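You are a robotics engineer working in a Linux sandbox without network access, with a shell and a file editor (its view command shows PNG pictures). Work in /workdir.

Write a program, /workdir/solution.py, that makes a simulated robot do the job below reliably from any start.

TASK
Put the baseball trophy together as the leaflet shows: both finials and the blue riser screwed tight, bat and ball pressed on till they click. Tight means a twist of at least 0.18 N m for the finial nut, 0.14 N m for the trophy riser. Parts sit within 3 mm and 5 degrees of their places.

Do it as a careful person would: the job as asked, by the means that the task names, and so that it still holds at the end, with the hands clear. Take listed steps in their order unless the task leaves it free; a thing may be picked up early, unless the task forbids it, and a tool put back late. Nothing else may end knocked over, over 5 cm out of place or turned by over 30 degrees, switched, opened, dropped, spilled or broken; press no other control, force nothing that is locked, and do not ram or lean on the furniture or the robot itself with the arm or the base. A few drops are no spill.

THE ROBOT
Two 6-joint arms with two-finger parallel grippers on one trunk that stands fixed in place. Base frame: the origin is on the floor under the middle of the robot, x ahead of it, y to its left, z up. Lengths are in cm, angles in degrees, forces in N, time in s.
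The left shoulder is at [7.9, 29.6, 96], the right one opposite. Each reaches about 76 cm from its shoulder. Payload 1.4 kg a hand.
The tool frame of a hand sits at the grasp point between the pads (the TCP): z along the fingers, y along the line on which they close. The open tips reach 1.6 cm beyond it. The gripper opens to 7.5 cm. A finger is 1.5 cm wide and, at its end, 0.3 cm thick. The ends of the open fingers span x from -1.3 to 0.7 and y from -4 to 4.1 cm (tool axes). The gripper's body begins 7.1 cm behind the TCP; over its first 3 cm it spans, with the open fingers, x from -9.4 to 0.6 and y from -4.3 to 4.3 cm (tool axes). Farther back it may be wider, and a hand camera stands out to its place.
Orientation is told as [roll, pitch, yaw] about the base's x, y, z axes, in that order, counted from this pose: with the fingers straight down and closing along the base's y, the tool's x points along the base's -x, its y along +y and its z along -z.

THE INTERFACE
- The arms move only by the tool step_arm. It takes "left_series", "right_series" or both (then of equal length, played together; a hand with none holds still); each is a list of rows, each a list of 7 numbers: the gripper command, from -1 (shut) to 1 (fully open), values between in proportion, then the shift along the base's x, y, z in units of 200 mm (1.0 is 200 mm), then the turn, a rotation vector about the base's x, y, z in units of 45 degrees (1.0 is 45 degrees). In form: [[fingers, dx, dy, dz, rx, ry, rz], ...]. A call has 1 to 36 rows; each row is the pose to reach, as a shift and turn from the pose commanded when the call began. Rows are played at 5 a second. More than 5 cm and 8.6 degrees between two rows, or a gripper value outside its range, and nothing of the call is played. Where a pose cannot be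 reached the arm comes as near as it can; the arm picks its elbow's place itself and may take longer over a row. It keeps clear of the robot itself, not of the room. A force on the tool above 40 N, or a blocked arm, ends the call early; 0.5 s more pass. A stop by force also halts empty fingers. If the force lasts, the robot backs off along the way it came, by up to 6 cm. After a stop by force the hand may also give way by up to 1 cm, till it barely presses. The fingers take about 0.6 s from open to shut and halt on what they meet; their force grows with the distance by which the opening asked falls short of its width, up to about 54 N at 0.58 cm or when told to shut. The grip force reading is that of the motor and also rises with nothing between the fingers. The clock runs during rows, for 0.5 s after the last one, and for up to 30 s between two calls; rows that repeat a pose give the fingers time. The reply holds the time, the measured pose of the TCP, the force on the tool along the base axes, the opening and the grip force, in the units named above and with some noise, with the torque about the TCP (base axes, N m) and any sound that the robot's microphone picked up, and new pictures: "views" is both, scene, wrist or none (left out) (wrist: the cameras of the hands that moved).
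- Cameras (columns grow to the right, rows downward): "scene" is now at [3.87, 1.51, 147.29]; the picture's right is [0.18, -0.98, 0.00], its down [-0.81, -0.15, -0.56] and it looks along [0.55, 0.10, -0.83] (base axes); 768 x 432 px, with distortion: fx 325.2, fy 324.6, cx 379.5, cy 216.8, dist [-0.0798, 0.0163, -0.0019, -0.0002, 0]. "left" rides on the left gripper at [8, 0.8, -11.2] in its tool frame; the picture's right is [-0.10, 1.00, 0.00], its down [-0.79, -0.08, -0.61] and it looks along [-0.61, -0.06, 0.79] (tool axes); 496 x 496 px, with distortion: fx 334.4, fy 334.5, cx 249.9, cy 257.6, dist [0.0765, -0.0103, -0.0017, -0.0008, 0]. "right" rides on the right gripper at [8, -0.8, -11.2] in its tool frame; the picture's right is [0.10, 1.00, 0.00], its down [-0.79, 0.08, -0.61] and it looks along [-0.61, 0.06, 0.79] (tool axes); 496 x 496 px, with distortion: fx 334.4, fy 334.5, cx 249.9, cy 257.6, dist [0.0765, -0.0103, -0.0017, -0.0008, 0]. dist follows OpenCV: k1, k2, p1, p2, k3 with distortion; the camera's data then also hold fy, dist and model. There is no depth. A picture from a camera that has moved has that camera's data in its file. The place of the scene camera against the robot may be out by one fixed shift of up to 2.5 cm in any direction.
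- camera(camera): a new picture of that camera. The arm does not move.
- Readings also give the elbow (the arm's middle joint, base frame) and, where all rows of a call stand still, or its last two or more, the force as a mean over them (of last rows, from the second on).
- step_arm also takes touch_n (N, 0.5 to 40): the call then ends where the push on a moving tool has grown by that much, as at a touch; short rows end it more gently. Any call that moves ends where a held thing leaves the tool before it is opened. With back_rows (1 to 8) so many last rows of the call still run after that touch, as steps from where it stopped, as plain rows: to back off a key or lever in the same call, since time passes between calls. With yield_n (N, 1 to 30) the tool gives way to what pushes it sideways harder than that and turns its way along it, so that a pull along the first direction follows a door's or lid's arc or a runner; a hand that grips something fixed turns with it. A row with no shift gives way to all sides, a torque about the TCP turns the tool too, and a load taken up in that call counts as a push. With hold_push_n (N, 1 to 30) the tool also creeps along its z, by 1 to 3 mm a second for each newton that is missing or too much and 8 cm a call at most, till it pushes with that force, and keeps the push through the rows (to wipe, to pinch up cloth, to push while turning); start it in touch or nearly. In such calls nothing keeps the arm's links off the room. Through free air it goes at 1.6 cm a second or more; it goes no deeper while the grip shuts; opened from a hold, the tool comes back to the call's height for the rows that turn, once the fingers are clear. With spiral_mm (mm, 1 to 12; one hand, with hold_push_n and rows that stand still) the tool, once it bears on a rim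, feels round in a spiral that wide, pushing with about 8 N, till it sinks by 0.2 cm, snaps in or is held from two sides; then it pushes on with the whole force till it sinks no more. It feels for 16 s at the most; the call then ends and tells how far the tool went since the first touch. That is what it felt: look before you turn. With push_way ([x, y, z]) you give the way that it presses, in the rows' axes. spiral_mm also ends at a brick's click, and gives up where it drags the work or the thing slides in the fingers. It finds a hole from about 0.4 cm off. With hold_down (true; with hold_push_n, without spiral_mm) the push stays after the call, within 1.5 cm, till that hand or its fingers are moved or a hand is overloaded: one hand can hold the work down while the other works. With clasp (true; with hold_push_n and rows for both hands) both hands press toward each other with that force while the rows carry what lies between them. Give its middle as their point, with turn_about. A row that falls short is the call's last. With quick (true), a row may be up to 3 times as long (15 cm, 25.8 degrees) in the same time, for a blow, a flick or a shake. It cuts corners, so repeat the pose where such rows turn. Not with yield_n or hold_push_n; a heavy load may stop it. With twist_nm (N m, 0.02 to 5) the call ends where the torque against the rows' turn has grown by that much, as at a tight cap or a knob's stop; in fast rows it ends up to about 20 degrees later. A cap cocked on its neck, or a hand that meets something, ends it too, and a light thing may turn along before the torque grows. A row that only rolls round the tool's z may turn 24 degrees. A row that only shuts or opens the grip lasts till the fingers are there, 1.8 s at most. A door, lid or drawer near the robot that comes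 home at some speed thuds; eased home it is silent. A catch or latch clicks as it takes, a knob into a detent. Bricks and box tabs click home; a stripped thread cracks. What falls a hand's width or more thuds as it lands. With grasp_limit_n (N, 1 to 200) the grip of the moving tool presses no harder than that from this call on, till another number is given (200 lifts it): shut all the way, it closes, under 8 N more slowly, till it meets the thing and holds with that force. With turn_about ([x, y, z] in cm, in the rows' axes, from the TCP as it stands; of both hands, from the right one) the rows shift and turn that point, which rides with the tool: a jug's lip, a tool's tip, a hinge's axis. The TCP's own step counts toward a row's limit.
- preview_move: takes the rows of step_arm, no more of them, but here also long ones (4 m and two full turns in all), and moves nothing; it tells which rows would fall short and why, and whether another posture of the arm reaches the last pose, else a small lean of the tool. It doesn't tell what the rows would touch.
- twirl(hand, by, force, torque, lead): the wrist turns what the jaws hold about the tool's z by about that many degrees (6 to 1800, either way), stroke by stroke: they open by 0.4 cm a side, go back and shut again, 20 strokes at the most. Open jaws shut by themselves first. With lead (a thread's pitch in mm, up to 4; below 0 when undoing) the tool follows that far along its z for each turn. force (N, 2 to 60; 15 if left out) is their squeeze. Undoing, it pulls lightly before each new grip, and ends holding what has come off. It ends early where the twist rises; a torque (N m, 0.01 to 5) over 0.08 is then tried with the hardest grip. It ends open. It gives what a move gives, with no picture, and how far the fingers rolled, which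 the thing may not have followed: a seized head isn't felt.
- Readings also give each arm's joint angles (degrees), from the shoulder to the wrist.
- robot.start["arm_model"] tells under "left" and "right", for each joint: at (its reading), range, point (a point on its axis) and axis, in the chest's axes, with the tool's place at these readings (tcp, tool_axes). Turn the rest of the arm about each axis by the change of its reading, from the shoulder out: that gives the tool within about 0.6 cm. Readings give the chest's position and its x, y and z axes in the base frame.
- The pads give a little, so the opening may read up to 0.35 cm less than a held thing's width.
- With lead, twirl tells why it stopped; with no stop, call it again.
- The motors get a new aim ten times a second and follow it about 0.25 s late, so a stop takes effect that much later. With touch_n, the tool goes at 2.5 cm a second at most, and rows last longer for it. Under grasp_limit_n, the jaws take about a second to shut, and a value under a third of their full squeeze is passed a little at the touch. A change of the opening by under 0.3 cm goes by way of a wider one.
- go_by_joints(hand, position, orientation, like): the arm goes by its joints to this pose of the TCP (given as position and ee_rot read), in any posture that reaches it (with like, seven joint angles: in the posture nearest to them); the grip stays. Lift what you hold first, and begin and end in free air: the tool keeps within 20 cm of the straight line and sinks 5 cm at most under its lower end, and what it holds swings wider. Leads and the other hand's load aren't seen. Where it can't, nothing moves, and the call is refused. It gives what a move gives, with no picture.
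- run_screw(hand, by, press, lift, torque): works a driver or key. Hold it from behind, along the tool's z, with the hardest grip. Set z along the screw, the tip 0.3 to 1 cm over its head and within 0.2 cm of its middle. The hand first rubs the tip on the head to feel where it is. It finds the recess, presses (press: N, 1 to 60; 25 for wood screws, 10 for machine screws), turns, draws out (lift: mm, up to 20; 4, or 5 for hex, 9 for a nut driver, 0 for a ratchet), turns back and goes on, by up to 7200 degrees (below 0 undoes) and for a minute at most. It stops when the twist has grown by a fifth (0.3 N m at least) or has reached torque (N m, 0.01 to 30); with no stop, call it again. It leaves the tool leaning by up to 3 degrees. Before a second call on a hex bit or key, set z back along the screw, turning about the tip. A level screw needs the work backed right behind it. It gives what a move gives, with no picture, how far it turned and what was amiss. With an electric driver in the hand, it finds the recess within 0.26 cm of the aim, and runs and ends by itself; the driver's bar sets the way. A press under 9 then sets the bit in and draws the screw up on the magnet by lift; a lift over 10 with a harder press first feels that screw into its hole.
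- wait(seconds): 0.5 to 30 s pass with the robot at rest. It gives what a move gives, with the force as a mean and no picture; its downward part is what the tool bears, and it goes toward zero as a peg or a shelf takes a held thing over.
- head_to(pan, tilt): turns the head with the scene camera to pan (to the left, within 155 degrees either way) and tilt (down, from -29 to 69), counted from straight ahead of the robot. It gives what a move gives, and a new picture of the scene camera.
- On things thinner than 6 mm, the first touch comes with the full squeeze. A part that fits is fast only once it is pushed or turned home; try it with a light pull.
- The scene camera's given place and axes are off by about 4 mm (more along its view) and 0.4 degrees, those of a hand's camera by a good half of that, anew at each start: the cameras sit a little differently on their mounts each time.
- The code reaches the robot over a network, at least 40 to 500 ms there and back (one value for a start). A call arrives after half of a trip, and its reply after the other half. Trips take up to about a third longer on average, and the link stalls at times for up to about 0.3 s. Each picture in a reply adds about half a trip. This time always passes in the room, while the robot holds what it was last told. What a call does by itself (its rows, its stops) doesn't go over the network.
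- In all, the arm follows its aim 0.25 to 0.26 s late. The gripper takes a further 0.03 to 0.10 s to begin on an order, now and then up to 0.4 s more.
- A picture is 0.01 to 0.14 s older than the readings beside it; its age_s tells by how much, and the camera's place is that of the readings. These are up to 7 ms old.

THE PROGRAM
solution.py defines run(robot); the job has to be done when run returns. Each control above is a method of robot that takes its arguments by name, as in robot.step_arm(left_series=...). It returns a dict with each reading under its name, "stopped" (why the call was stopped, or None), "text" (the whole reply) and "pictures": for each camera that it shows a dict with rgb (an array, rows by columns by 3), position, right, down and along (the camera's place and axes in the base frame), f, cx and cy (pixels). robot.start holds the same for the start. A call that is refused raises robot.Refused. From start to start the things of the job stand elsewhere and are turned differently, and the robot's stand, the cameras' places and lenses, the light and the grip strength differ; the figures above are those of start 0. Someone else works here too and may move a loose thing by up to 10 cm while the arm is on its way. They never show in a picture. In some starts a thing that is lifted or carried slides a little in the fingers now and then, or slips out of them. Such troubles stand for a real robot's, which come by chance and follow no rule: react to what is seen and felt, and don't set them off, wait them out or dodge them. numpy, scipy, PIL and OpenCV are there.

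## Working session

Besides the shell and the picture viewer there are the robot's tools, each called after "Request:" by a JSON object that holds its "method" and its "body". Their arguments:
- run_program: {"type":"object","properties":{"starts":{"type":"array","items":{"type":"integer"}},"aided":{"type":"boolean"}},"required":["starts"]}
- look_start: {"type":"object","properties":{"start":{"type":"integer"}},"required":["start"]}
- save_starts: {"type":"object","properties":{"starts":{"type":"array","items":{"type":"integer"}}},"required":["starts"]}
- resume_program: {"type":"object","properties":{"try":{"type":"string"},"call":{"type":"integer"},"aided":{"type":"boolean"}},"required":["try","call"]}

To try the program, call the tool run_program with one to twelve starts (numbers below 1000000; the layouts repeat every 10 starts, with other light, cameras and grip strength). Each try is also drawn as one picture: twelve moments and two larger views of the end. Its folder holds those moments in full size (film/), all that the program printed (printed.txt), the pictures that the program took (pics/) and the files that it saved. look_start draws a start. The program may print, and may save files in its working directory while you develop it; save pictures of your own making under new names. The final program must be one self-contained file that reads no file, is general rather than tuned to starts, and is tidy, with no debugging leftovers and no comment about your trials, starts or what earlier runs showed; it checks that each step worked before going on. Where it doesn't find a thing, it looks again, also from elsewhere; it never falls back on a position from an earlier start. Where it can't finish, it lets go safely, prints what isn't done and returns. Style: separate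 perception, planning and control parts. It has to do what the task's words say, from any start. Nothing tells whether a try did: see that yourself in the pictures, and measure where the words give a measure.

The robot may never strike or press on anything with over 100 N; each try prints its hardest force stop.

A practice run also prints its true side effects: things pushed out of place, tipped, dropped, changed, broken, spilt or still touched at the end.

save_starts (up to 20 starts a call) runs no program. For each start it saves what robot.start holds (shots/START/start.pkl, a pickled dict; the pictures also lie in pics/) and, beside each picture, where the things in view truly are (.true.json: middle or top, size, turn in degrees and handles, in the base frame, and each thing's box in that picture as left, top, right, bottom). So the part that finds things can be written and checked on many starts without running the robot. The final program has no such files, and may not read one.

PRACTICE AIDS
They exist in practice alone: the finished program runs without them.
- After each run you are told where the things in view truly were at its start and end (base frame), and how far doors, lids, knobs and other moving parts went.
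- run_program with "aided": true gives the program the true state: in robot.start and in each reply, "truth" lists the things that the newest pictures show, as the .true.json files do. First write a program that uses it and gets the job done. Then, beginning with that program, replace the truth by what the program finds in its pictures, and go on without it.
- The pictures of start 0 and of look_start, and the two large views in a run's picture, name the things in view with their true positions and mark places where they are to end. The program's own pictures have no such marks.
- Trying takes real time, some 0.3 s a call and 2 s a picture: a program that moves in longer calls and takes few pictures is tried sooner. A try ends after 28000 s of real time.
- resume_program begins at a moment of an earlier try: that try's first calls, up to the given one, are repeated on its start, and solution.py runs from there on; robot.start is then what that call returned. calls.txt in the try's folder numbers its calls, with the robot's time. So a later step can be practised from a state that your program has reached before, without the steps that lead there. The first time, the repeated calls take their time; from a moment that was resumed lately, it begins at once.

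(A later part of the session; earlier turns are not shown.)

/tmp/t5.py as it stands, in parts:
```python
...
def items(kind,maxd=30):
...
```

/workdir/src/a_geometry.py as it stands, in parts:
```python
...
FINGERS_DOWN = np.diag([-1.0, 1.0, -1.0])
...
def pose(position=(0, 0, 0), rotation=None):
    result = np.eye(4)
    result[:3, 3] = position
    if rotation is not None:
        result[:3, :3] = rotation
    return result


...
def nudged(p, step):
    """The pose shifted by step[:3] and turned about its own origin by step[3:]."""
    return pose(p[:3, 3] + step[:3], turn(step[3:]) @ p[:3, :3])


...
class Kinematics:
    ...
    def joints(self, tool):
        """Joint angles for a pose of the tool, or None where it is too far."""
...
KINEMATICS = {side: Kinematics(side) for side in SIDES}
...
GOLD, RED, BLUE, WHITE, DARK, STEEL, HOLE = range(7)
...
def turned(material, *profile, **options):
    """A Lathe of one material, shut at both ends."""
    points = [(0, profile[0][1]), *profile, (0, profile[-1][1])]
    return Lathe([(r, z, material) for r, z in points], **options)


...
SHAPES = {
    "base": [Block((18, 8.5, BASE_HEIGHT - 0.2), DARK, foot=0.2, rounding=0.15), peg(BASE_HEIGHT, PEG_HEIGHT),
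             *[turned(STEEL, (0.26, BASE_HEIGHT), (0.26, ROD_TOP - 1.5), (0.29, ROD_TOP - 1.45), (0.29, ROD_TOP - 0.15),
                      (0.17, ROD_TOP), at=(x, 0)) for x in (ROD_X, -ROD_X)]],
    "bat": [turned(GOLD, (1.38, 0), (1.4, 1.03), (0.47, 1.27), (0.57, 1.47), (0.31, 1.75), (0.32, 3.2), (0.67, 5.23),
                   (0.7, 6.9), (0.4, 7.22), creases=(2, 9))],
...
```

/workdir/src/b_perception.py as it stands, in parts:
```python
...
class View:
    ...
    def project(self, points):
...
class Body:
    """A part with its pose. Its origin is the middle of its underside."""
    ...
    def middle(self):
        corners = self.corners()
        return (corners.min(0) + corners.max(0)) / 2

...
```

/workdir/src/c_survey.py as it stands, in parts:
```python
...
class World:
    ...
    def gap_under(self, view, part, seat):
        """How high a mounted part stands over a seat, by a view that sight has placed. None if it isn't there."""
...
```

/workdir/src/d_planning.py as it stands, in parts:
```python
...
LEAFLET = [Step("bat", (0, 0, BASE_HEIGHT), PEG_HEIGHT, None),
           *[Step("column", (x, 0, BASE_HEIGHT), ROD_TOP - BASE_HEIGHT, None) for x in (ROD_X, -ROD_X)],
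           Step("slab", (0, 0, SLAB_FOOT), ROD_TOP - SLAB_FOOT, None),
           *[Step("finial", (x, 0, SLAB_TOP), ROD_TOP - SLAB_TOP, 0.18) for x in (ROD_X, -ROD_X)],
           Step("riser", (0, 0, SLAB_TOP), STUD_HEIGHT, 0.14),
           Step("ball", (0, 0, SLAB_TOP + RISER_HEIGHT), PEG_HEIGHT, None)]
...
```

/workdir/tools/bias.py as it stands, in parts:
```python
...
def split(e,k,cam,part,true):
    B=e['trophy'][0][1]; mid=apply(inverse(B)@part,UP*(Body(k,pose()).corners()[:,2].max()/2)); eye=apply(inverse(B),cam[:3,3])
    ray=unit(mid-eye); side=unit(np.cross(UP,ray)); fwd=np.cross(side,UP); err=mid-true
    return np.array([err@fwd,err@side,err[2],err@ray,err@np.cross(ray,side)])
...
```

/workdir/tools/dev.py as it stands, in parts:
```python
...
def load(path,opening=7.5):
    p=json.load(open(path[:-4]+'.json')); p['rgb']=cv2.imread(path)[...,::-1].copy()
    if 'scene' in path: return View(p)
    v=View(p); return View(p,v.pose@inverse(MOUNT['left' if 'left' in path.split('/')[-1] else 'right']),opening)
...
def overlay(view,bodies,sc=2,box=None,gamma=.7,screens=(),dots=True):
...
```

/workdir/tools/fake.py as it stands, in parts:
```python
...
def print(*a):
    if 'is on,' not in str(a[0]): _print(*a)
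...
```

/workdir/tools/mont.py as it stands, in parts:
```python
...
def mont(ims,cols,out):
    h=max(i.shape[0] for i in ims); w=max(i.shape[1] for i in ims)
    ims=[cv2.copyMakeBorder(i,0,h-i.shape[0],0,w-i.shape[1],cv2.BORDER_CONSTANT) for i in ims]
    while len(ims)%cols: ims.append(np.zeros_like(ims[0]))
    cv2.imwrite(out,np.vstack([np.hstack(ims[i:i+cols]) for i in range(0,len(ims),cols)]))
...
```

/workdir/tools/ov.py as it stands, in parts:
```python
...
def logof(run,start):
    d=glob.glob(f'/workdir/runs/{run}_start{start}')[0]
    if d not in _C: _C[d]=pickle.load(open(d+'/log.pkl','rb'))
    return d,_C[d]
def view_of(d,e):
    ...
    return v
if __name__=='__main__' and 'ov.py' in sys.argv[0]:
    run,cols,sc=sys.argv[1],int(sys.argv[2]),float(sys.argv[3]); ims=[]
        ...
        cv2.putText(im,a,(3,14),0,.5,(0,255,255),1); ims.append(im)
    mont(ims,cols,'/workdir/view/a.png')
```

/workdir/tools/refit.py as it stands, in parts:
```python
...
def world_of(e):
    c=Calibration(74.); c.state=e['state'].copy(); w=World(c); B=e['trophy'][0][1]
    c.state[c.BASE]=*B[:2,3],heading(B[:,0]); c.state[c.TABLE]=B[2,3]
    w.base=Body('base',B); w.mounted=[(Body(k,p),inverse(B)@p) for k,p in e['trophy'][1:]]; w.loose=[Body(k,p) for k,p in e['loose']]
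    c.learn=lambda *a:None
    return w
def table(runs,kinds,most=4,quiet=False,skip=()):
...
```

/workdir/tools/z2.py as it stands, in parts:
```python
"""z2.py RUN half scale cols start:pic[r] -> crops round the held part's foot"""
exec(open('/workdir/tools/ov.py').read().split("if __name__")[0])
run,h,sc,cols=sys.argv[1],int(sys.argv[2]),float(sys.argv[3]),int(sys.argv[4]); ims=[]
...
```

```bash
cd /workdir; for s in 40 43 47; do echo == $s; awk '/TAKE .* ball/{f=1} f' runs/024_start$s/trace.txt | cut -c1-190 | grep -v "  sight" | head -60; done
```

```text
== 40
 489 1245.0 TAKE left ball [41.51  8.73] lean 8 ease 4.7 spread 7.5
 491 1253.9    locate ball [41.42  8.61 74.29] e[ 0.18 -0.71] [0.74]
 493 1257.5    locate ball [41.34  8.5  74.3 ] e[ 0.26 -0.6 ] [0.68]
 494 1260.1    settled [-0.02 -0.04  0.08 -0.01 -0.05 -0.04]
 495 1261.9   taken width 4.8 grip [0.26 0.   3.92] axis [-0.14  0.   -0.99]
 496 1263.5 MOUNT ball
 497 1264.5    grip [ 0.1  -0.03  4.11] axis [-0.06  0.02 -1.  ] moved [-0.16 -0.03  0.19] 4.2 [0.73]
 499 1270.1    grip [0.08 0.05 4.28] axis [-0.08  0.01 -1.  ] moved [-0.03  0.08  0.17] 0.7 [0.68]
 499 1270.1   miss [0.1  0.17 3.  ] 1.4 true [-0.   -0.1   3.15] tilt 5
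 501 1277.2    grip [0.07 0.03 4.3 ] axis [-0.08  0.01 -1.  ] moved [-0.01 -0.03  0.01] 0.3 [0.62]
 501 1277.2   miss [ 0.06 -0.03  2.07] 0.1 true [-0.01 -0.2   2.25] tilt 3
 503 1281.0    grip [0.04 0.01 4.41] axis [-0.12  0.03 -0.99] moved [-0.03 -0.02  0.12] 2.5 [0.68]
 503 1281.0   miss [-0.02 -0.    1.24] 2.7 true [-0.01 -0.2   1.45] tilt 4
 505 1285.0    grip [0.08 0.   4.31] axis [-0.08  0.01 -1.  ] moved [ 0.05 -0.01 -0.1 ] 2.4 [0.66]
 505 1285.0   miss [-0.04 -0.03  2.01] 3.2 true [-0.1  -0.1   2.15] tilt 1
 507 1288.8    grip [0.08 0.02 4.4 ] axis [-0.11  0.03 -0.99] moved [-0.    0.02  0.09] 2.4 [0.67]
 507 1288.8   miss [ 0.06 -0.01  0.76] 2.8 true [-0.01 -0.2   1.05] tilt 4
 509 1292.8    grip [0.08 0.01 4.36] axis [-0.09  0.02 -1.  ] moved [ 0.   -0.   -0.04] 1.4 [0.62]
 509 1292.8   miss [-0.11  0.07  1.47] 1.1 true [-0.2   0.01  1.65] tilt 2
 509 1292.8   lined up
 511 1296.7    grip [0.07 0.03 4.42] axis [-0.11  0.03 -0.99] moved [-0.01  0.02  0.07] 1.4 [0.68]
 511 1296.7   miss [-0.12  0.05  0.61] 0.4 true [-0.2   0.01  0.85] tilt 2
 513 1299.5    grip [0.06 0.02 4.39] axis [-0.1   0.02 -0.99] moved [-0.01 -0.01 -0.04] 0.8 [0.68]
 513 1299.5   miss [-0.11  0.24  1.91] 0.5 true [-0.24  0.15  2.15] tilt 3
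 515 1303.3    grip [0.08 0.02 4.3 ] axis [-0.08  0.02 -1.  ] moved [ 0.02  0.   -0.09] 1.6 [0.64]
 515 1303.3   miss [ 0.25 -0.07  1.85] 1.7 true [ 0.25 -0.17  1.95] tilt 2
 517 1307.2    grip [0.05 0.02 4.39] axis [-0.11  0.03 -0.99] moved [-0.03 -0.    0.09] 2.4 [0.67]
 517 1307.2   miss [-0.03 -0.03  1.17] 2.2 true [-0.05 -0.26  1.45] tilt 4
 519 1311.3    grip [0.09 0.04 4.27] axis [-0.08  0.01 -1.  ] moved [ 0.04  0.02 -0.12] 2.4 [0.62]
 519 1311.3   miss [-0.05 -0.01  1.95] 2.9 true [-0.14 -0.06  2.05] tilt 2
 521 1315.1    grip [ 0.07 -0.02  4.44] axis [-0.12  0.03 -0.99] moved [-0.02 -0.06  0.17] 2.4 [0.64]
 521 1315.1   miss [ 0.03 -0.01  0.77] 3.2 true [-0.05 -0.26  1.05] tilt 5
 523 1319.1    grip [0.08 0.03 4.28] axis [-0.09  0.01 -1.  ] moved [ 0.01  0.05 -0.17] 2.0 [0.6]
 523 1319.1   miss [-0.02  0.09  1.54] 1.9 true [-0.04  0.04  1.65] tilt 2
 523 1319.1   lined up
 525 1322.9    grip [0.1  0.04 4.38] axis [-0.12  0.03 -0.99] moved [0.02 0.01 0.1 ] 2.0 [0.71]
 525 1322.9   miss [0.   0.08 0.61] 0.9 true [-0.1   0.    0.85] tilt 3
 527 1325.8    grip [0.08 0.02 4.31] axis [-0.08  0.01 -1.  ] moved [-0.03 -0.02 -0.07] 2.2 [0.63]
 527 1325.8   miss [-0.02  0.23  2.06] 1.4 true [-0.04  0.08  2.25] tilt 3
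 529 1329.6    grip [0.09 0.03 4.27] axis [-0.07  0.01 -1.  ] moved [ 0.02  0.   -0.03] 0.5 [0.65]
 529 1329.6   miss [ 0.21 -0.07  1.58] 0.7 true [ 0.15 -0.23  1.65] tilt 3
 531 1333.5    grip [0.1  0.04 4.4 ] axis [-0.11  0.03 -0.99] moved [0.01 0.02 0.13] 2.4 [0.67]
 531 1333.5   miss [ 0.01 -0.05  1.35] 2.3 true [-0.05 -0.22  1.55] tilt 4
 533 1337.5    grip [0.08 0.02 4.36] axis [-0.11  0.03 -0.99] moved [-0.02 -0.02 -0.04] 0.2 [0.67]
 533 1337.5   miss [-0.07  0.17  1.36] 0.1 true [-0.14  0.08  1.55] tilt 2
 535 1341.6    grip [0.08 0.01 4.24] axis [-0.08  0.01 -1.  ] moved [ 0.01 -0.01 -0.12] 2.1 [0.68]
 535 1341.6   miss [ 0.01 -0.12  1.57] 2.1 true [-0.05 -0.22  1.65] tilt 2
 535 1341.6   lined up
 537 1345.5    grip [0.05 0.02 4.41] axis [-0.12  0.03 -0.99] moved [-0.03  0.    0.18] 2.5 [0.68]
 537 1345.5   miss [-0.06 -0.09  0.23] 1.6 true [-0.11 -0.2   0.45] tilt 3
 537 1345.5   entered [10.3s]
 538 1347.5    !  heard: snap F [0.8, 0.6, 8.8] M [-0.24, -0.09, 0.08]
 538 1347.5   pressed True F [0.8, 0.6, 8.8]
 542 1353.1    gap 0.23 [0.84, 0.83] true 0.0 tilt 0
 543 1363.3 END done 8 real 2396 cpu 102
== 43
 495 1297.3 TAKE right ball [ 58.45 -23.21] lean 16 ease 5.3 spread 7.5
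 497 1306.2    locate ball [ 58.22 -23.47  73.75] e[-0.02  0.77] [0.68]
 500 1311.6    locate ball [ 58.17 -23.15  73.76] e[0.03 0.45] [0.72]
 501 1314.4    settled [ 0.09 -0.06  0.16 -0.   -0.18 -0.28]
 502 1316.3   taken width 4.84 grip [0.77 0.   3.91] axis [-0.28 -0.   -0.96]
 503 1318.2 MOUNT ball
 504 1319.3    grip [0.68 0.02 4.02] axis [-0.21  0.01 -0.98] moved [-0.09  0.02  0.11] 4.1 [0.69]
 506 1326.3    grip [ 0.69 -0.02  3.96] axis [-0.19 -0.   -0.98] moved [ 0.01 -0.05 -0.06] 1.1 [0.67]
 506 1326.3   miss [-0.04 -0.22  3.71] 1.8 true [ 0.05 -0.22  3.75] tilt 3
 508 1330.5    grip [ 0.71 -0.03  3.93] axis [-0.2   0.   -0.98] moved [ 0.02 -0.01 -0.03] 0.6 [0.68]
 508 1330.5   miss [0.07 0.04 2.39] 0.3 true [0.22 0.05 2.45] tilt 5
 510 1334.7    grip [ 0.75 -0.05  3.79] axis [-0.2   0.   -0.98] moved [ 0.04 -0.01 -0.14] 0.2 [0.71]
 510 1334.7   miss [-0.08  0.07  1.53] 0.1 true [0.08 0.06 1.45] tilt 4
 510 1334.7   lined up
 512 1339.0    grip [ 0.71 -0.06  3.91] axis [-0.2   0.01 -0.98] moved [-0.04 -0.01  0.12] 0.2 [0.73]
 512 1339.0   miss [ 0.03 -0.06  0.11] 0.3 true [ 0.21 -0.09  0.15] tilt 4
 512 1339.0   entered
 513 1341.2    !  heard: snap F [-1.6, -1.0, 10.3] M [0.02, -0.24, -0.1]
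 513 1341.2   pressed True F [-1.6, -1.0, 10.3]
 517 1347.4    gap 0.31 [0.88, 0.88] true 0.0 tilt 0
 518 1354.1 END done 8 real 2260 cpu 77
== 47
 500 1328.4 TAKE right ball [ 65.67 -28.26] lean 32 ease 4.8 spread 7.5
 501 1333.8    !  right hand out of reach, approached as far as the arm can: row 17 (row 17: the arm can't take that pose from this posture; short by 1.0 cm and 0.0 degrees) F [-2.6, 0.7, -0
 504 1340.7    locate ball [ 65.75 -28.42  73.2 ] e[ 0.45 -0.08] [0.73]
 506 1345.0    locate ball [ 65.75 -28.05  73.13] e[ 0.45 -0.45] [0.64]
 507 1347.8    settled [-0.2  -0.01 -0.36 -0.3   0.67  0.14]
 508 1349.8   taken width 4.8 grip [1.28 0.   3.34] axis [-0.53 -0.   -0.85]
 509 1351.7 PUT DOWN
 510 1352.8    grip [ 0.88 -0.04  3.59] axis [-0.43 -0.01 -0.9 ] moved [-0.4  -0.04  0.25] 6.4 [0.68]
 512 1358.0    grip [ 1.05 -0.09  3.34] axis [-0.41  0.01 -0.91] moved [ 0.17 -0.05 -0.26] 1.5 [0.77]
 517 1367.7   put [46.   4.  73.7]
 519 1376.4   stock table 73.70 base [43.11 21.44] 89 e[ 0.49 -0.14] [0.83, 0.83] bal[47.  3.]e[ 0.5 -0.1]
 519 1376.4 TAKE left ball [47.   3.4] lean 16 ease 5.2 spread 7.5
 521 1385.7    locate FAILED [0.28, 0.11, 0.09, 0.11]
 521 1385.7 TROUBLE the ball is not where it was seen
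 523 1395.0   stock table 73.70 base [43.11 21.44] 89 e[ 0.49 -0.14] [0.83, 0.83] bal[52.  0.]e[ 0.46 -0.06]
 523 1395.0 TAKE left ball [52.04  0.46] lean 24 ease 5.1 spread 7.5
 525 1404.3    locate ball [52.2   0.16 73.96] e[0.3  0.24] [0.68]
 527 1408.4    locate ball [52.   -0.18 73.99] e[0.5  0.58] [0.63]
 528 1411.6    settled [ 0.12 -0.08  0.26 -0.12 -0.42 -0.25]
 529 1413.7   taken width 4.8 grip [1.31 0.   3.82] axis [-0.41  0.   -0.91]
 530 1415.6 MOUNT ball
 531 1416.8    grip [ 1.36 -0.03  3.61] axis [-0.32  0.02 -0.95] moved [ 0.06 -0.03 -0.21] 6.0 [0.76]
 533 1424.0    grip [ 1.36 -0.02  3.6 ] axis [-0.31  0.02 -0.95] moved [-0.01  0.01 -0.01] 0.5 [0.77]
 533 1424.0   miss [-0.46  0.2   3.6 ] 1.0 true [-0.4  -0.1   3.35] tilt 5
 535 1428.0    grip [ 1.36 -0.03  3.59] axis [-0.32  0.02 -0.95] moved [ 0.   -0.01 -0.02] 0.3 [0.75]
 535 1428.0   miss [ 0.45 -0.17  2.58] 0.3 true [ 0.5  -0.5   2.35] tilt 5
 537 1432.2    grip [ 1.37 -0.01  3.61] axis [-0.33  0.02 -0.95] moved [0.01 0.02 0.02] 0.6 [0.77]
 537 1432.2   miss [-0.09 -0.    1.38] 0.6 true [-0.   -0.4   1.15] tilt 6
 537 1432.2   lined up
 539 1436.2    grip [ 1.38 -0.03  3.6 ] axis [-0.33  0.02 -0.95] moved [ 0.02 -0.01 -0.01] 0.1 [0.74]
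 539 1436.2   miss [-0.    0.08  0.36] 0.4 true [ 0.1  -0.3   0.15] tilt 5
 539 1436.2   entered
 540 1438.4    !  heard: snap F [2.5, 0.0, 7.6] M [-0.09, -0.24, -0.08]
 540 1438.4   pressed True F [2.5, 0.0, 7.6]
 544 1444.6    gap 0.3 [0.85, 0.85] true 0.0 tilt 0
 545 1454.8 END done 8 real 2448 cpu 100
```

```bash
cd /workdir; cat > tools/ovz.py <<'EOF'
"""ovz.py RUN kind cols scale start:pic ... -> zoomed overlays round a part"""
exec(open('/workdir/tools/ov.py').read().split("if __name__")[0])
run,kind,cols,sc=sys.argv[1],sys.argv[2],int(sys.argv[3]),float(sys.argv[4]); ims=[]
for a in sys.argv[5:]:
    raw=a.endswith('r'); s,n=a.rstrip('r').split(':'); d,L=logof(run,s)
    E=[e for e in L['log'] if e['pic']==int(n)]; e=E[-1]
    v=view_of(d,e)
    B=[Body(k,p) for k,p in e['trophy']+e['part']+(e['loose'] if e['what']=='take_in' else [])]
    b=[x for x in B if x.kind==kind][-1]; c=v.project(b.middle()).astype(int); r=int(480/sc/2)
    box=(max(0,c[0]-r),max(0,c[1]-r),2*r,2*r)
    im=overlay(v,[] if raw else [b],sc,box,screens=[x for x in B if np.linalg.norm(x.position-b.position)>.5])
    cv2.putText(im,a,(3,14),0,.5,(0,255,255),1); ims.append(im)
mont(ims,cols,'/workdir/view/a.png')
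EOF
python3 tools/ovz.py 024 ball 4 2.5 40:491 40:501 40:542 43:497 43:508 43:517 47:504 47:537 47:537r 47:544r 40:501r 43:497r
```

```text
(no output)
```

View /workdir/view/a.png

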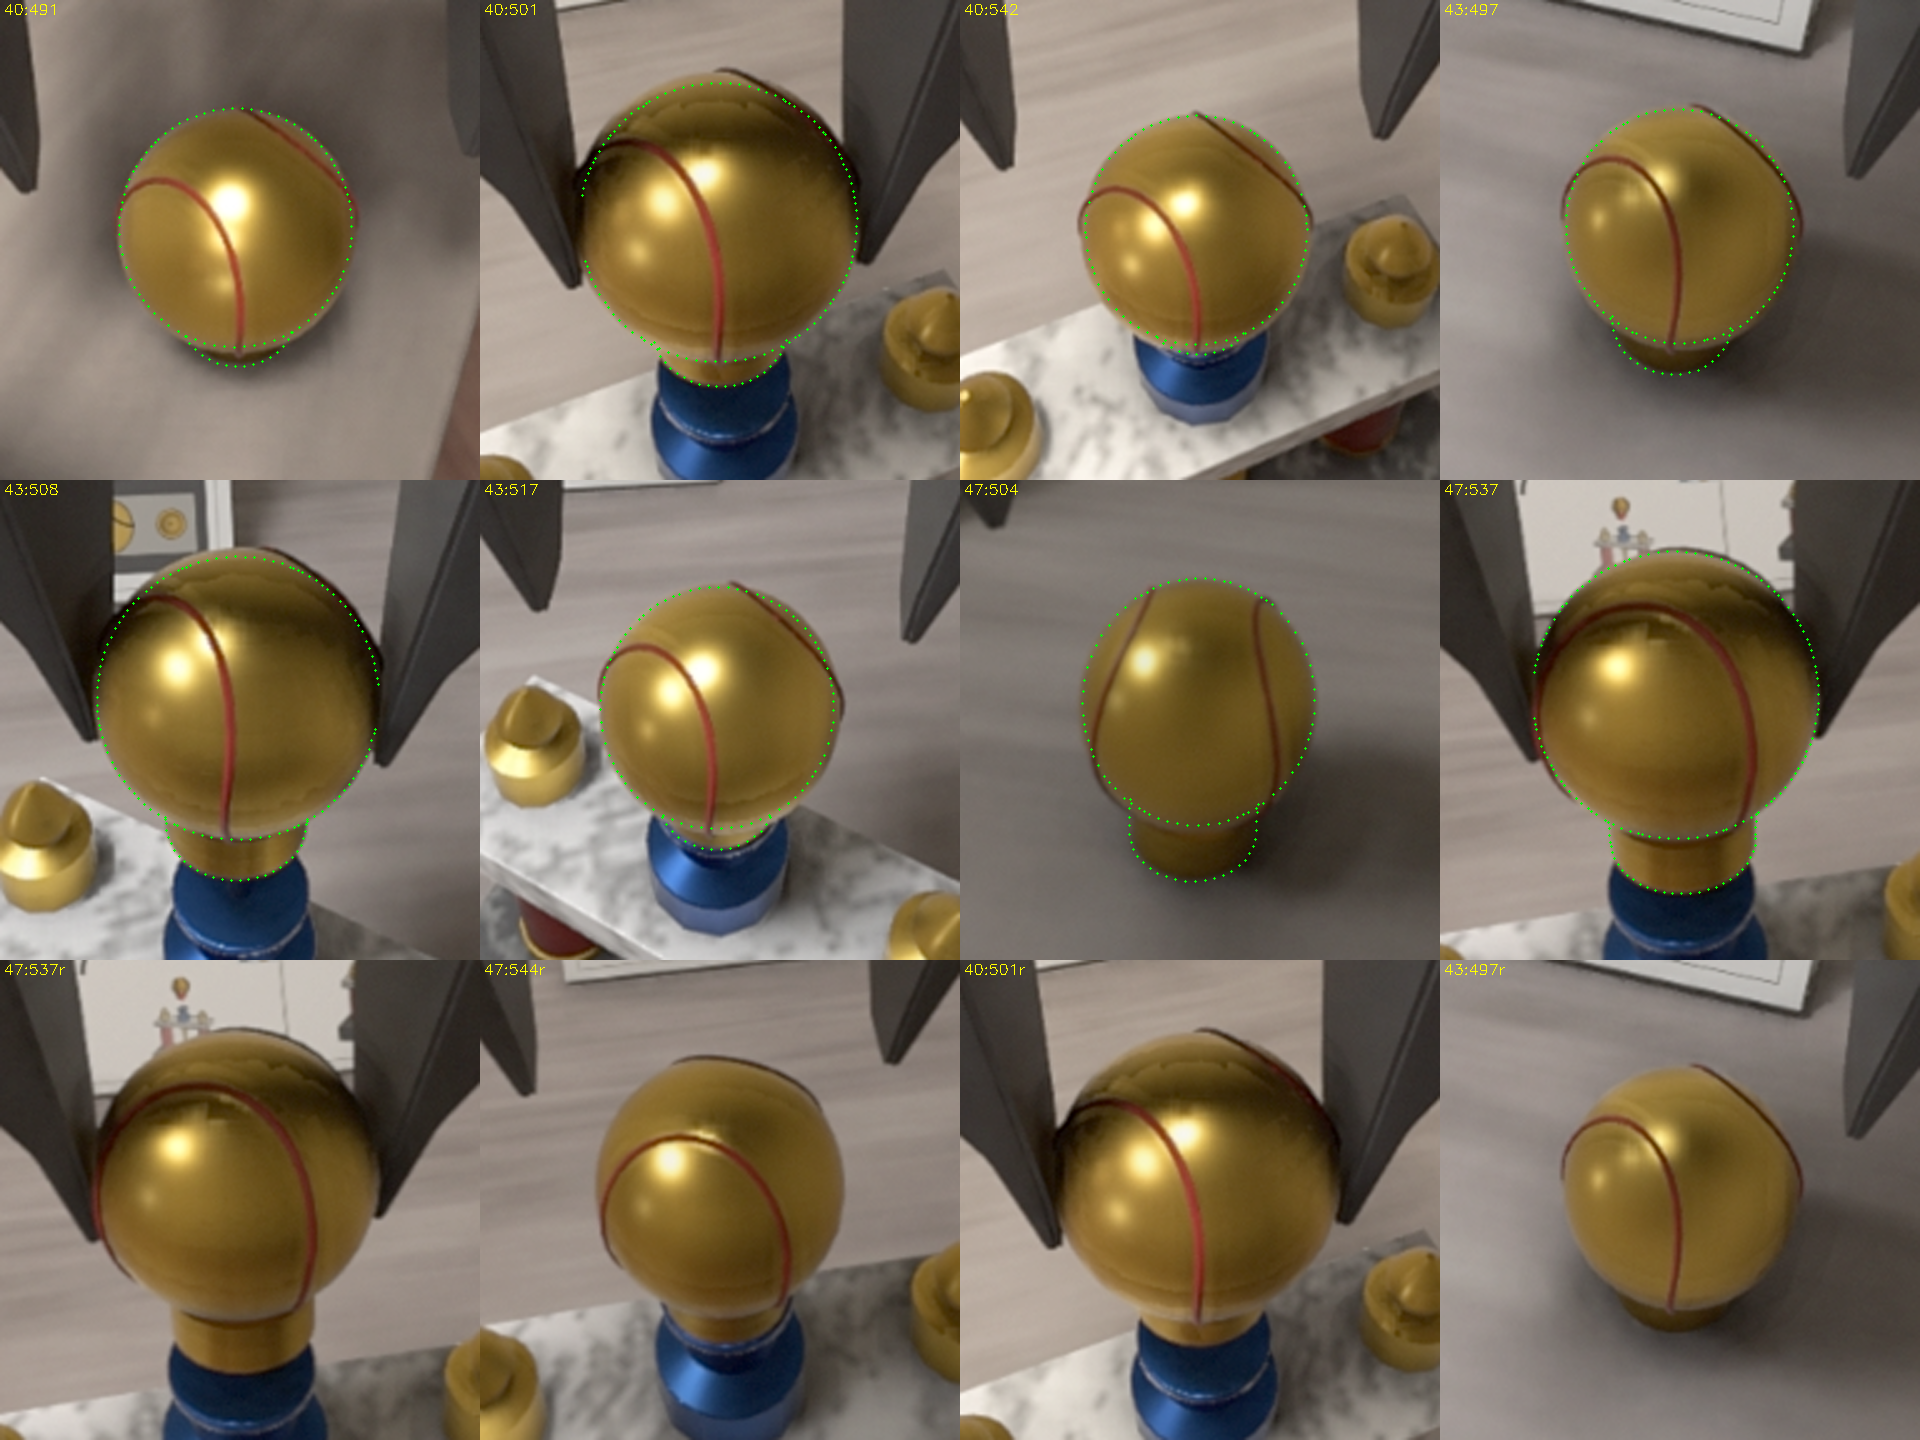

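```bash
cd /workdir; python3 - <<'EOF'
import json,glob,pickle
seen=set()
for f in sorted(glob.glob('shots/[0-9]/pics/000_scene.true.json')):
    for t in json.load(open(f))['things']:
        if 'ball' in t['name'] or 'riser' in t['name']: print(f[6],{k:v for k,v in t.items() if k not in('box',)})
L=pickle.load(open('runs/024_start47/log.pkl','rb'))
print([t for t in L['log'][-1]['truth']])
EOF
```

```text
0 {'name': 'trophy riser', 'centre': [70.1, -11.5, 76.2], 'size': [3.6, 3.6, 4.4], 'yaw': -113.0, 'tilt': 0, 'foot_top_z': [74.0, 78.4]}
0 {'name': 'trophy ball', 'centre': [41.6, 7.9, 76.9], 'size': [5.0, 4.9, 5.8], 'yaw': 23.0, 'tilt': 0, 'foot_top_z': [74.0, 79.8]}
1 {'name': 'trophy riser', 'centre': [40.8, 8.8, 76.2], 'size': [3.6, 3.6, 4.4], 'yaw': -168.0, 'tilt': 0, 'foot_top_z': [74.0, 78.4]}
2 {'name': 'trophy riser', 'centre': [39.5, -16.0, 76.2], 'size': [3.6, 3.6, 4.4], 'yaw': -20.0, 'tilt': 0, 'foot_top_z': [74.0, 78.4]}
2 {'name': 'trophy ball', 'centre': [51.1, -16.3, 76.9], 'size': [5.0, 4.9, 5.8], 'yaw': -98.0, 'tilt': 0, 'foot_top_z': [74.0, 79.8]}
3 {'name': 'trophy riser', 'centre': [34.4, -15.0, 76.2], 'size': [3.6, 3.6, 4.4], 'yaw': -138.0, 'tilt': 0, 'foot_top_z': [74.0, 78.4]}
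3 {'name': 'trophy ball', 'centre': [58.2, -22.7, 76.9], 'size': [5.0, 4.9, 5.8], 'yaw': -81.0, 'tilt': 0, 'foot_top_z': [74.0, 79.8]}
4 {'name': 'trophy riser', 'centre': [41.3, -32.9, 76.2], 'size': [3.6, 3.6, 4.4], 'yaw': -83.0, 'tilt': 0, 'foot_top_z': [74.0, 78.4]}
4 {'name': 'trophy ball', 'centre': [41.2, -24.6, 76.9], 'size': [5.0, 4.9, 5.8], 'yaw': 138.0, 'tilt': 0, 'foot_top_z': [74.0, 79.8]}
5 {'name': 'trophy riser', 'centre': [34.0, -37.7, 76.2], 'size': [3.6, 3.6, 4.4], 'yaw': 45.0, 'tilt': 0, 'foot_top_z': [74.0, 78.4]}
5 {'name': 'trophy ball', 'centre': [46.2, -28.9, 76.9], 'size': [5.0, 4.9, 5.8], 'yaw': -175.0, 'tilt': 0, 'foot_top_z': [74.0, 79.8]}
6 {'name': 'trophy riser', 'centre': [42.6, -7.4, 76.2], 'size': [3.6, 3.6, 4.4], 'yaw': 150.0, 'tilt': 0, 'foot_top_z': [74.0, 78.4]}
6 {'name': 'trophy ball', 'centre': [54.9, -19.9, 76.9], 'size': [5.0, 4.9, 5.8], 'yaw': -46.0, 'tilt': 0, 'foot_top_z': [74.0, 79.8]}
7 {'name': 'trophy riser', 'centre': [44.8, 8.6, 76.2], 'size': [3.6, 3.6, 4.4], 'yaw': -177.0, 'tilt': 0, 'foot_top_z': [74.0, 78.4]}
7 {'name': 'trophy ball', 'centre': [66.2, -28.5, 76.9], 'size': [5.0, 4.9, 5.8], 'yaw': 44.0, 'tilt': 0, 'foot_top_z': [74.0, 79.8]}
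8 {'name': 'trophy riser', 'centre': [49.6, -1.5, 76.2], 'size': [3.6, 3.6, 4.4], 'yaw': 28.0, 'tilt': 0, 'foot_top_z': [74.0, 78.4]}
8 {'name': 'trophy ball', 'centre': [48.3, -20.7, 76.9], 'size': [5.0, 4.9, 5.8], 'yaw': 30.0, 'tilt': 0, 'foot_top_z': [74.0, 79.8]}
9 {'name': 'trophy riser', 'centre': [55.5, -10.4, 76.2], 'size': [3.6, 3.6, 4.4], 'yaw': 18.0, 'tilt': 0, 'foot_top_z': [74.0, 78.4]}
9 {'name': 'trophy ball', 'centre': [50.3, -25.8, 76.9], 'size': [5.0, 4.9, 5.8], 'yaw': 139.0, 'tilt': 0, 'foot_top_z': [74.0, 79.8]}
[{'name': 'trophy base', 'centre': [43.6, 21.3, 81.0], 'size': [18.0, 8.5, 13.9], 'yaw': -90.0, 'tilt': 0, 'foot_top_z': [74.0, 87.9]}, {'name': 'trophy column', 'centre': [43.5, 15.5, 81.2], 'size': [3.4, 3.4, 8.0], 'yaw': -32.0, 'tilt': 0, 'foot_top_z': [77.2, 85.2]}, {'name': 'trophy column', 'centre': [43.6, 27.1, 81.2], 'size': [3.4, 3.4, 8.0], 'yaw': 87.0, 'tilt': 0, 'foot_top_z': [77.2, 85.2]}, {'name': 'marble slab', 'centre': [43.6, 21.4, 86.5], 'size': [16.0, 5.2, 2.6], 'yaw': 88.0, 'tilt': 0, 'foot_top_z': [85.2, 87.8]}, {'name': 'little bat', 'centre': [43.6, 21.3, 80.8], 'size': [2.8, 2.8, 7.2], 'yaw': 61.0, 'tilt': 0, 'foot_top_z': [77.2, 84.4]}, {'name': 'finial nut', 'centre': [43.6, 15.5, 88.3], 'size': [2.6, 2.6, 3.5], 'yaw': 172.0, 'tilt': 0, 'foot_top_z': [86.6, 90.1]}, {'name': 'finial nut', 'centre': [43.7, 27.1, 88.3], 'size': [2.6, 2.6, 3.5], 'yaw': 145.0, 'tilt': 0, 'foot_top_z': [86.6, 90.1]}, {'name': 'trophy riser', 'centre': [43.6, 21.4, 88.8], 'size': [3.6, 3.6, 4.4], 'yaw': -152.0, 'tilt': 0, 'foot_top_z': [86.6, 91.0]}, {'name': 'trophy ball', 'centre': [43.6, 21.4, 93.1], 'size': [5.0, 4.9, 5.8], 'yaw': 108.0, 'tilt': 0, 'foot_top_z': [90.2, 96.0]}]
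```

```bash
cd /workdir; cat > tools/t18.py <<'EOF'
exec(open('/workdir/tools/refit.py').read().split("if 'refit.py'")[0])
def setball(R,M,r,trust=1):
    a0=-np.degrees(np.arccos(r/R))
    SHAPES['ball']=[turned(GOLD,(r,0),*[(R*np.cos(a),M+R*np.sin(a)) for a in np.radians(np.linspace(a0,90,19)[:-1])])]
for R,M,r in ((2.4,3.4,1.39),(2.45,3.35,1.39),(2.5,3.3,1.39),(2.47,3.33,1.4),(2.45,3.4,1.4)):
    setball(R,M,r); print('==',R,M,r)
    table(['024'],['ball'],7)
    out=[]
    for s,n in ((40,542),(43,517),(47,544)):
        d,L=logof('024',s); e=[e for e in L['log'] if e['pic']==n][-1]; v=view_of(d,e); w=world_of(e); _SUP.clear()
        out.append((w.gap_under(v,w.mounted[-1][0],LEAFLET[-1].seat),max(_SUP)))
    print('gap',np.array(out).T)
EOF
timeout 550 python3 tools/t18.py
```

```text
== 2.4 3.4 1.39
fwd side z ray perp truetilt meastilt tiltfwd along sup n dtilt
('ball', '40', 8) 7 [-0.1   0.04 -0.24  0.11 -0.23  3.    1.4   0.5   0.33  0.78  1.    0.18] sd [0.09 0.04 0.07]
('ball', '43', 8) 4 [-0.09 -0.14 -0.04 -0.02 -0.1   4.    0.2  -0.13  0.46  0.85  1.    0.12] sd [0.04 0.03 0.01]
('ball', '47', 8) 4 [-0.35 -0.11  0.23 -0.43 -0.04  5.    0.5  -0.43  0.12  0.78  1.    0.13] sd [0.03 0.02 0.01]
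ball mean [-0.18 -0.05 -0.05 -0.08 -0.14  3.87  1.15  0.01  0.31  0.79  1.73  0.15] sd [0.13 0.08 0.19 0.23 0.09]
gap [[0.23 0.33 0.32]
 [0.83 0.87 0.88]]
== 2.45 3.35 1.39
fwd side z ray perp truetilt meastilt tiltfwd along sup n dtilt
('ball', '40', 8) 7 [-0.07 -0.02 -0.3   0.19 -0.21  3.    2.26  2.25  0.33  0.78  1.    0.19] sd [0.08 0.04 0.07]
('ball', '43', 8) 4 [ 0.1  -0.14 -0.2   0.19 -0.07  4.    2.32  2.31  0.46  0.85  1.    0.12] sd [0.03 0.02 0.04]
('ball', '47', 8) 4 [-0.15 -0.11  0.11 -0.19 -0.01  5.    2.76  2.75  0.12  0.78  1.    0.13] sd [0.03 0.02 0.01]
ball mean [-0.02 -0.06 -0.17  0.12 -0.12  3.87  2.5   2.12  0.31  0.79  1.73  0.15] sd [0.11 0.07 0.19 0.2  0.1 ]
gap [[-0.02  0.11  0.15]
 [ 0.86  0.89  0.87]]
== 2.5 3.3 1.39
fwd side z ray perp truetilt meastilt tiltfwd along sup n dtilt
('ball', '40', 8) 7 [ 0.19  0.02 -0.53  0.51 -0.19  3.    4.46  4.46  0.33  0.78  1.    0.18] sd [0.06 0.04 0.04]
('ball', '43', 8) 4 [ 0.27 -0.14 -0.36  0.44 -0.04  4.    5.31  5.3   0.46  0.85  1.    0.12] sd [0.06 0.03 0.15]
('ball', '47', 8) 4 [ 0.06 -0.11 -0.02  0.05  0.02  5.    6.34  6.33  0.12  0.78  1.    0.13] sd [0.03 0.02 0.01]
ball mean [ 0.17 -0.06 -0.34  0.37 -0.09  3.87  5.13  5.03  0.31  0.79  1.73  0.15] sd [0.09 0.08 0.23 0.22 0.1 ]
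gap [[-0.08 -0.1  -0.03]
 [ 0.87  0.87  0.85]]
== 2.47 3.33 1.4
fwd side z ray perp truetilt meastilt tiltfwd along sup n dtilt
('ball', '40', 8) 7 [ 0.   -0.02 -0.37  0.29 -0.2   3.    2.28  2.28  0.33  0.78  1.    0.19] sd [0.08 0.05 0.08]
('ball', '43', 8) 4 [ 0.15 -0.14 -0.26  0.29 -0.06  4.    3.21  3.2   0.46  0.85  1.    0.12] sd [0.05 0.03 0.14]
('ball', '47', 8) 4 [-0.06 -0.11  0.05 -0.08  0.    5.    3.82  3.81  0.12  0.78  1.    0.13] sd [0.03 0.02 0.01]
ball mean [ 0.04 -0.07 -0.22  0.2  -0.1   3.87  3.1   2.83  0.31  0.79  1.73  0.15] sd [0.1  0.07 0.21 0.2  0.1 ]
gap [[-0.09  0.03  0.08]
 [ 0.87  0.89  0.85]]
== 2.45 3.4 1.4
fwd side z ray perp truetilt meastilt tiltfwd along sup n dtilt
('ball', '40', 8) 7 [-0.06 -0.   -0.32  0.22 -0.22  3.    2.33  1.39  0.33  0.78  1.    0.19] sd [0.09 0.04 0.07]
('ball', '43', 8) 4 [ 0.07 -0.13 -0.22  0.21 -0.08  4.    1.42  1.4   0.46  0.85  1.    0.12] sd [0.05 0.03 0.14]
('ball', '47', 8) 4 [-0.14 -0.11  0.08 -0.16 -0.02  5.    1.55  1.53  0.12  0.78  1.    0.12] sd [0.02 0.02 0.02]
ball mean [-0.02 -0.06 -0.19  0.13 -0.12  3.87  1.83  1.23  0.31  0.79  1.73  0.15] sd [0.1  0.07 0.2  0.21 0.1 ]
gap [[-0.06  0.06  0.1 ]
 [ 0.83  0.89  0.87]]
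```

```bash
cd /workdir; cat > tools/t19.py <<'EOF'
exec(open('/workdir/tools/ov.py').read().split("if __name__")[0])
d,L=logof(sys.argv[1],sys.argv[2]); a,b=int(sys.argv[3]),int(sys.argv[4]); sd=sys.argv[5]; K=KINEMATICS[sd]
def tool(r): return pose(r[sd+'_position'],Rotation.from_euler('xyz',r[sd+'_ee_rot'],degrees=True).as_matrix()@FINGERS_DOWN)
prev=None
for n,c,k,r in L['calls']:
    T=tool(r) if sd+'_position' in r else None
    if a<=n<=b and sd+'_series' in k and len(k[sd+'_series'])>1:
        rows=np.array(k[sd+'_series']); st=np.c_[rows[:,1:4]*20,rows[:,4:]*45]
        q=np.array([K.joints(nudged(prev,s)) for s in st])-K.joints(prev)
        print(n,len(rows),'q',K.joints(T),'cmd',q[-1],'got',K.joints(T)-K.joints(prev),'last',q[-1]-q[max(-len(q),-6)],'dz',np.array([st[-1,2],T[2,3]-prev[2,3]]))
    prev=T
EOF
python3 tools/t19.py 024 40 499 537 left; grep -h "pressed" runs/02[34]*/trace.txt | cut -c14-70 | tr '\n' ';'
```

```text
500 8 q [10.88 31.52 66.8  75.87 90.78 -1.22] cmd [ 0.3  -1.18  3.83 -5.43 -0.93 -0.1 ] got [-0.34 -1.27  3.97 -3.99 -1.15 -0.23] last [ 0.59 -1.    3.17 -2.8   0.83  0.81] dz [-0.97 -0.93]
502 8 q [10.82 31.43 68.54 74.42 90.47 -1.28] cmd [ 0.1  -0.09  1.66 -1.49  0.01 -0.02] got [-0.06 -0.09  1.77 -1.47 -0.3  -0.06] last [ 0.59 -1.02  3.   -2.74  0.8   0.83] dz [-0.66 -0.71]
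504 9 q [11.65 27.84 72.66 70.87 92.1  -0.65] cmd [ 0.76 -0.43  4.12 -3.49  1.55  0.54] got [ 0.83 -3.5   4.   -3.41  1.63  0.63] last [ 0.59  0.67  2.81 -2.66  0.81  0.83] dz [-1.5   0.52]
506 8 q [11.13 31.93 68.93 73.91 91.28 -1.27] cmd [-0.49  1.29 -4.29  3.47 -0.91 -0.36] got [-0.53  4.08 -3.75  3.07 -0.82 -0.63] last [ 0.61 -1.1   3.12 -2.78  0.84  0.81] dz [ 1.03 -1.  ]
508 9 q [11.96 29.   71.78 71.7  92.44 -0.43] cmd [ 0.6  -3.33  3.56 -2.83  1.05  0.7 ] got [ 0.82 -2.93  2.86 -2.21  1.16  0.82] last [ 0.59 -1.02  2.88 -2.68  0.8   0.83] dz [0.61 0.66]
510 8 q [11.6  29.07 73.89 69.71 92.12 -0.6 ] cmd [-1.17  3.93  1.58 -1.95 -2.01 -1.81] got [-0.38  0.07  2.12 -2.   -0.32 -0.18] last [-0.24  0.67  0.8  -0.99 -0.31 -0.16] dz [-3.24 -0.98]
512 3 q [11.55 28.96 70.97 72.74 92.12 -0.64] cmd [ 0.11 -0.59 -5.75  5.53  0.33  0.11] got [-0.03 -0.13 -2.9   3.03 -0.   -0.03] last [-0.    0.23 -2.05  1.82 -0.   -0.  ] dz [2.9  1.36]
514 8 q [10.9  29.57 70.18 72.92 91.57 -0.99] cmd [ 0.21 -2.12  1.81 -2.18  0.97  1.19] got [-0.64  0.52 -0.65 -0.08 -0.56 -0.43] last [ 0.61 -1.01  2.91 -2.67  0.85  0.82] dz [ 0.56 -0.07]
516 8 q [11.21 31.35 68.86 73.96 91.41 -0.88] cmd [ 0.3   2.06 -2.1   1.67 -0.18  0.04] got [ 0.3   1.78 -1.31  1.04 -0.16  0.1 ] last [ 0.59 -1.02  3.02 -2.74  0.8   0.83] dz [-0.42 -0.58]
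518 9 q [11.65 28.07 72.42 70.98 92.09 -0.74] cmd [ 0.46 -0.06  3.43 -2.82  0.94  0.31] got [ 0.43 -3.31  3.6  -3.    0.68  0.13] last [ 0.59  0.66  2.83 -2.66  0.81  0.84] dz [-1.44  0.57]
520 8 q [11.15 32.59 67.87 74.73 91.56 -0.45] cmd [-0.47  1.07 -4.04  3.29 -0.81 -0.17] got [-0.52  4.46 -4.59  3.74 -0.53  0.27] last [ 0.61 -1.1   3.11 -2.77  0.84  0.82] dz [ 1.06 -0.89]
522 9 q [11.64 28.66 72.22 71.28 92.07 -0.96] cmd [ 0.39 -3.96  4.54 -3.62  0.6  -0.19] got [ 0.48 -3.92  4.35 -3.44  0.51 -0.42] last [ 0.59 -1.02  2.88 -2.68  0.8   0.83] dz [0.59 0.65]
524 8 q [11.26 29.5  73.27 70.31 91.7  -0.83] cmd [-1.21  4.89  0.31 -0.93 -2.22 -0.  ] got [-0.38  0.86  1.02 -0.96 -0.37  0.12] last [-0.25  1.18  0.13 -0.45 -0.4   0.02] dz [-3.31 -1.  ]
526 3 q [11.25 29.37 70.22 73.38 91.8  -0.85] cmd [ 0.14 -0.8  -5.54  5.53  0.45  0.08] got [-0.01 -0.12 -3.05  3.07  0.1  -0.01] last [-0.    0.23 -2.06  1.83 -0.   -0.  ] dz [2.95 1.42]
528 8 q [10.53 31.09 68.57 74.12 90.77 -1.17] cmd [ 0.13 -1.05  0.52 -1.21  0.6  -0.21] got [-0.68  1.79 -1.74  0.76 -0.92 -0.28] last [ 0.61 -1.    2.96 -2.69  0.85  0.81] dz [ 0.44 -0.42]
530 8 q [10.98 31.84 67.68 74.77 91.01 -0.92] cmd [ 0.48  0.76 -0.77  0.64  0.3   0.17] got [ 0.44  0.74 -0.86  0.62  0.23  0.24] last [ 0.59 -1.02  3.03 -2.75  0.8   0.83] dz [-0.16 -0.11]
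532 9 q [11.73 28.73 72.38 71.27 92.24 -0.46] cmd [ 0.58 -2.76  4.07 -3.3   1.09  0.37] got [ 0.75 -3.11  4.7  -3.49  1.23  0.45] last [ 0.59 -1.02  2.9  -2.69  0.8   0.83] dz [ 0.02 -0.02]
534 9 q [11.46 29.53 70.97 71.89 92.13 -0.53] cmd [-0.19  0.42 -0.77  0.37 -0.13 -0.14] got [-0.28  0.79 -1.38  0.59 -0.11 -0.08] last [ 0.59 -1.02  2.9  -2.69  0.8   0.83] dz [0.06 0.08]
536 8 q [11.11 30.59 72.43 70.66 91.41 -0.79] cmd [-1.14  4.67  0.75 -0.94 -2.41 -1.97] got [-0.35  1.06  1.46 -1.22 -0.72 -0.25] last [-0.22  1.04  0.39 -0.48 -0.51 -0.23] dz [-3.37 -1.33]
 pressed True; pressed False; pressed False; pressed True; pressed True; pressed True; pressed True; pressed True; pressed True; pressed True; pressed True F [-1.2, -0.4, 10.6]; pressed True F [0.8, 0.6, 8.8]; pressed True F [-1.1, -1.8, 5.6]; pressed True F [0.4, 0.2, 7.0]; pressed True F [1.9, -1.5, 11.6]; pressed True F [-1.6, -1.0, 10.3]; pressed True F [1.9, -2.3, 7.6]; pressed True F [0.2, -2.6, 6.0]; pressed True F [0.3, 1.3, 10.4]; pressed True F [0.2, 0.1, 10.7]; pressed True F [2.5, 0.0, 7.6]; pressed True F [2.0, 0.8, 10.5]; pressed True F [0.4, 0.3, 3.4];
```

```bash
cd /workdir; for s in 40 41 42 43 44 45 46 47 48 49; do grep -E "TAKE|settled" runs/024_start$s/trace.txt | awk -v s=$s '/TAKE/{t=$4" "$5} /settled/{gsub(/[\[\]]/," "); if ($6>0.25||$6<-0.25||$4>0.2||$4<-0.2||$5>0.2||$5<-0.2) print s,$1,t,$4,$5,$6}'; done | tr '\n' ';'; echo; grep -c settled runs/024*/trace.txt | tr '\n' ' '
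```

```text
41 87 right column 0.08 -0.01 0.28;44 665 right ball 1.96 0.55 1.18;45 132 left slab -0.02 0.04 0.26;46 22 left slab 0.05 0.07 0.43;46 39 left slab -0.07 0.16 0.43;46 56 left slab 0.07 0.13 0.42;46 75 left base 0.1 0.02 0.43;47 67 left base 0.14 -0.2 0.33;47 164 left slab 0.14 -0.32 0.36;47 325 left finial 0.1 -0.11 0.26;47 507 right ball -0.2 -0.01 -0.36;47 528 left ball 0.12 -0.08 0.26;48 299 right finial 0.14 -0. 0.26;49 71 left base -0.02 -0.05 0.35;
runs/024_start40/trace.txt:12 runs/024_start41/trace.txt:6 runs/024_start42/trace.txt:16 runs/024_start43/trace.txt:14 runs/024_start44/trace.txt:14 runs/024_start45/trace.txt:12 runs/024_start46/trace.txt:6 runs/024_start47/trace.txt:14 runs/024_start48/trace.txt:12 runs/024_start49/trace.txt:12 
```

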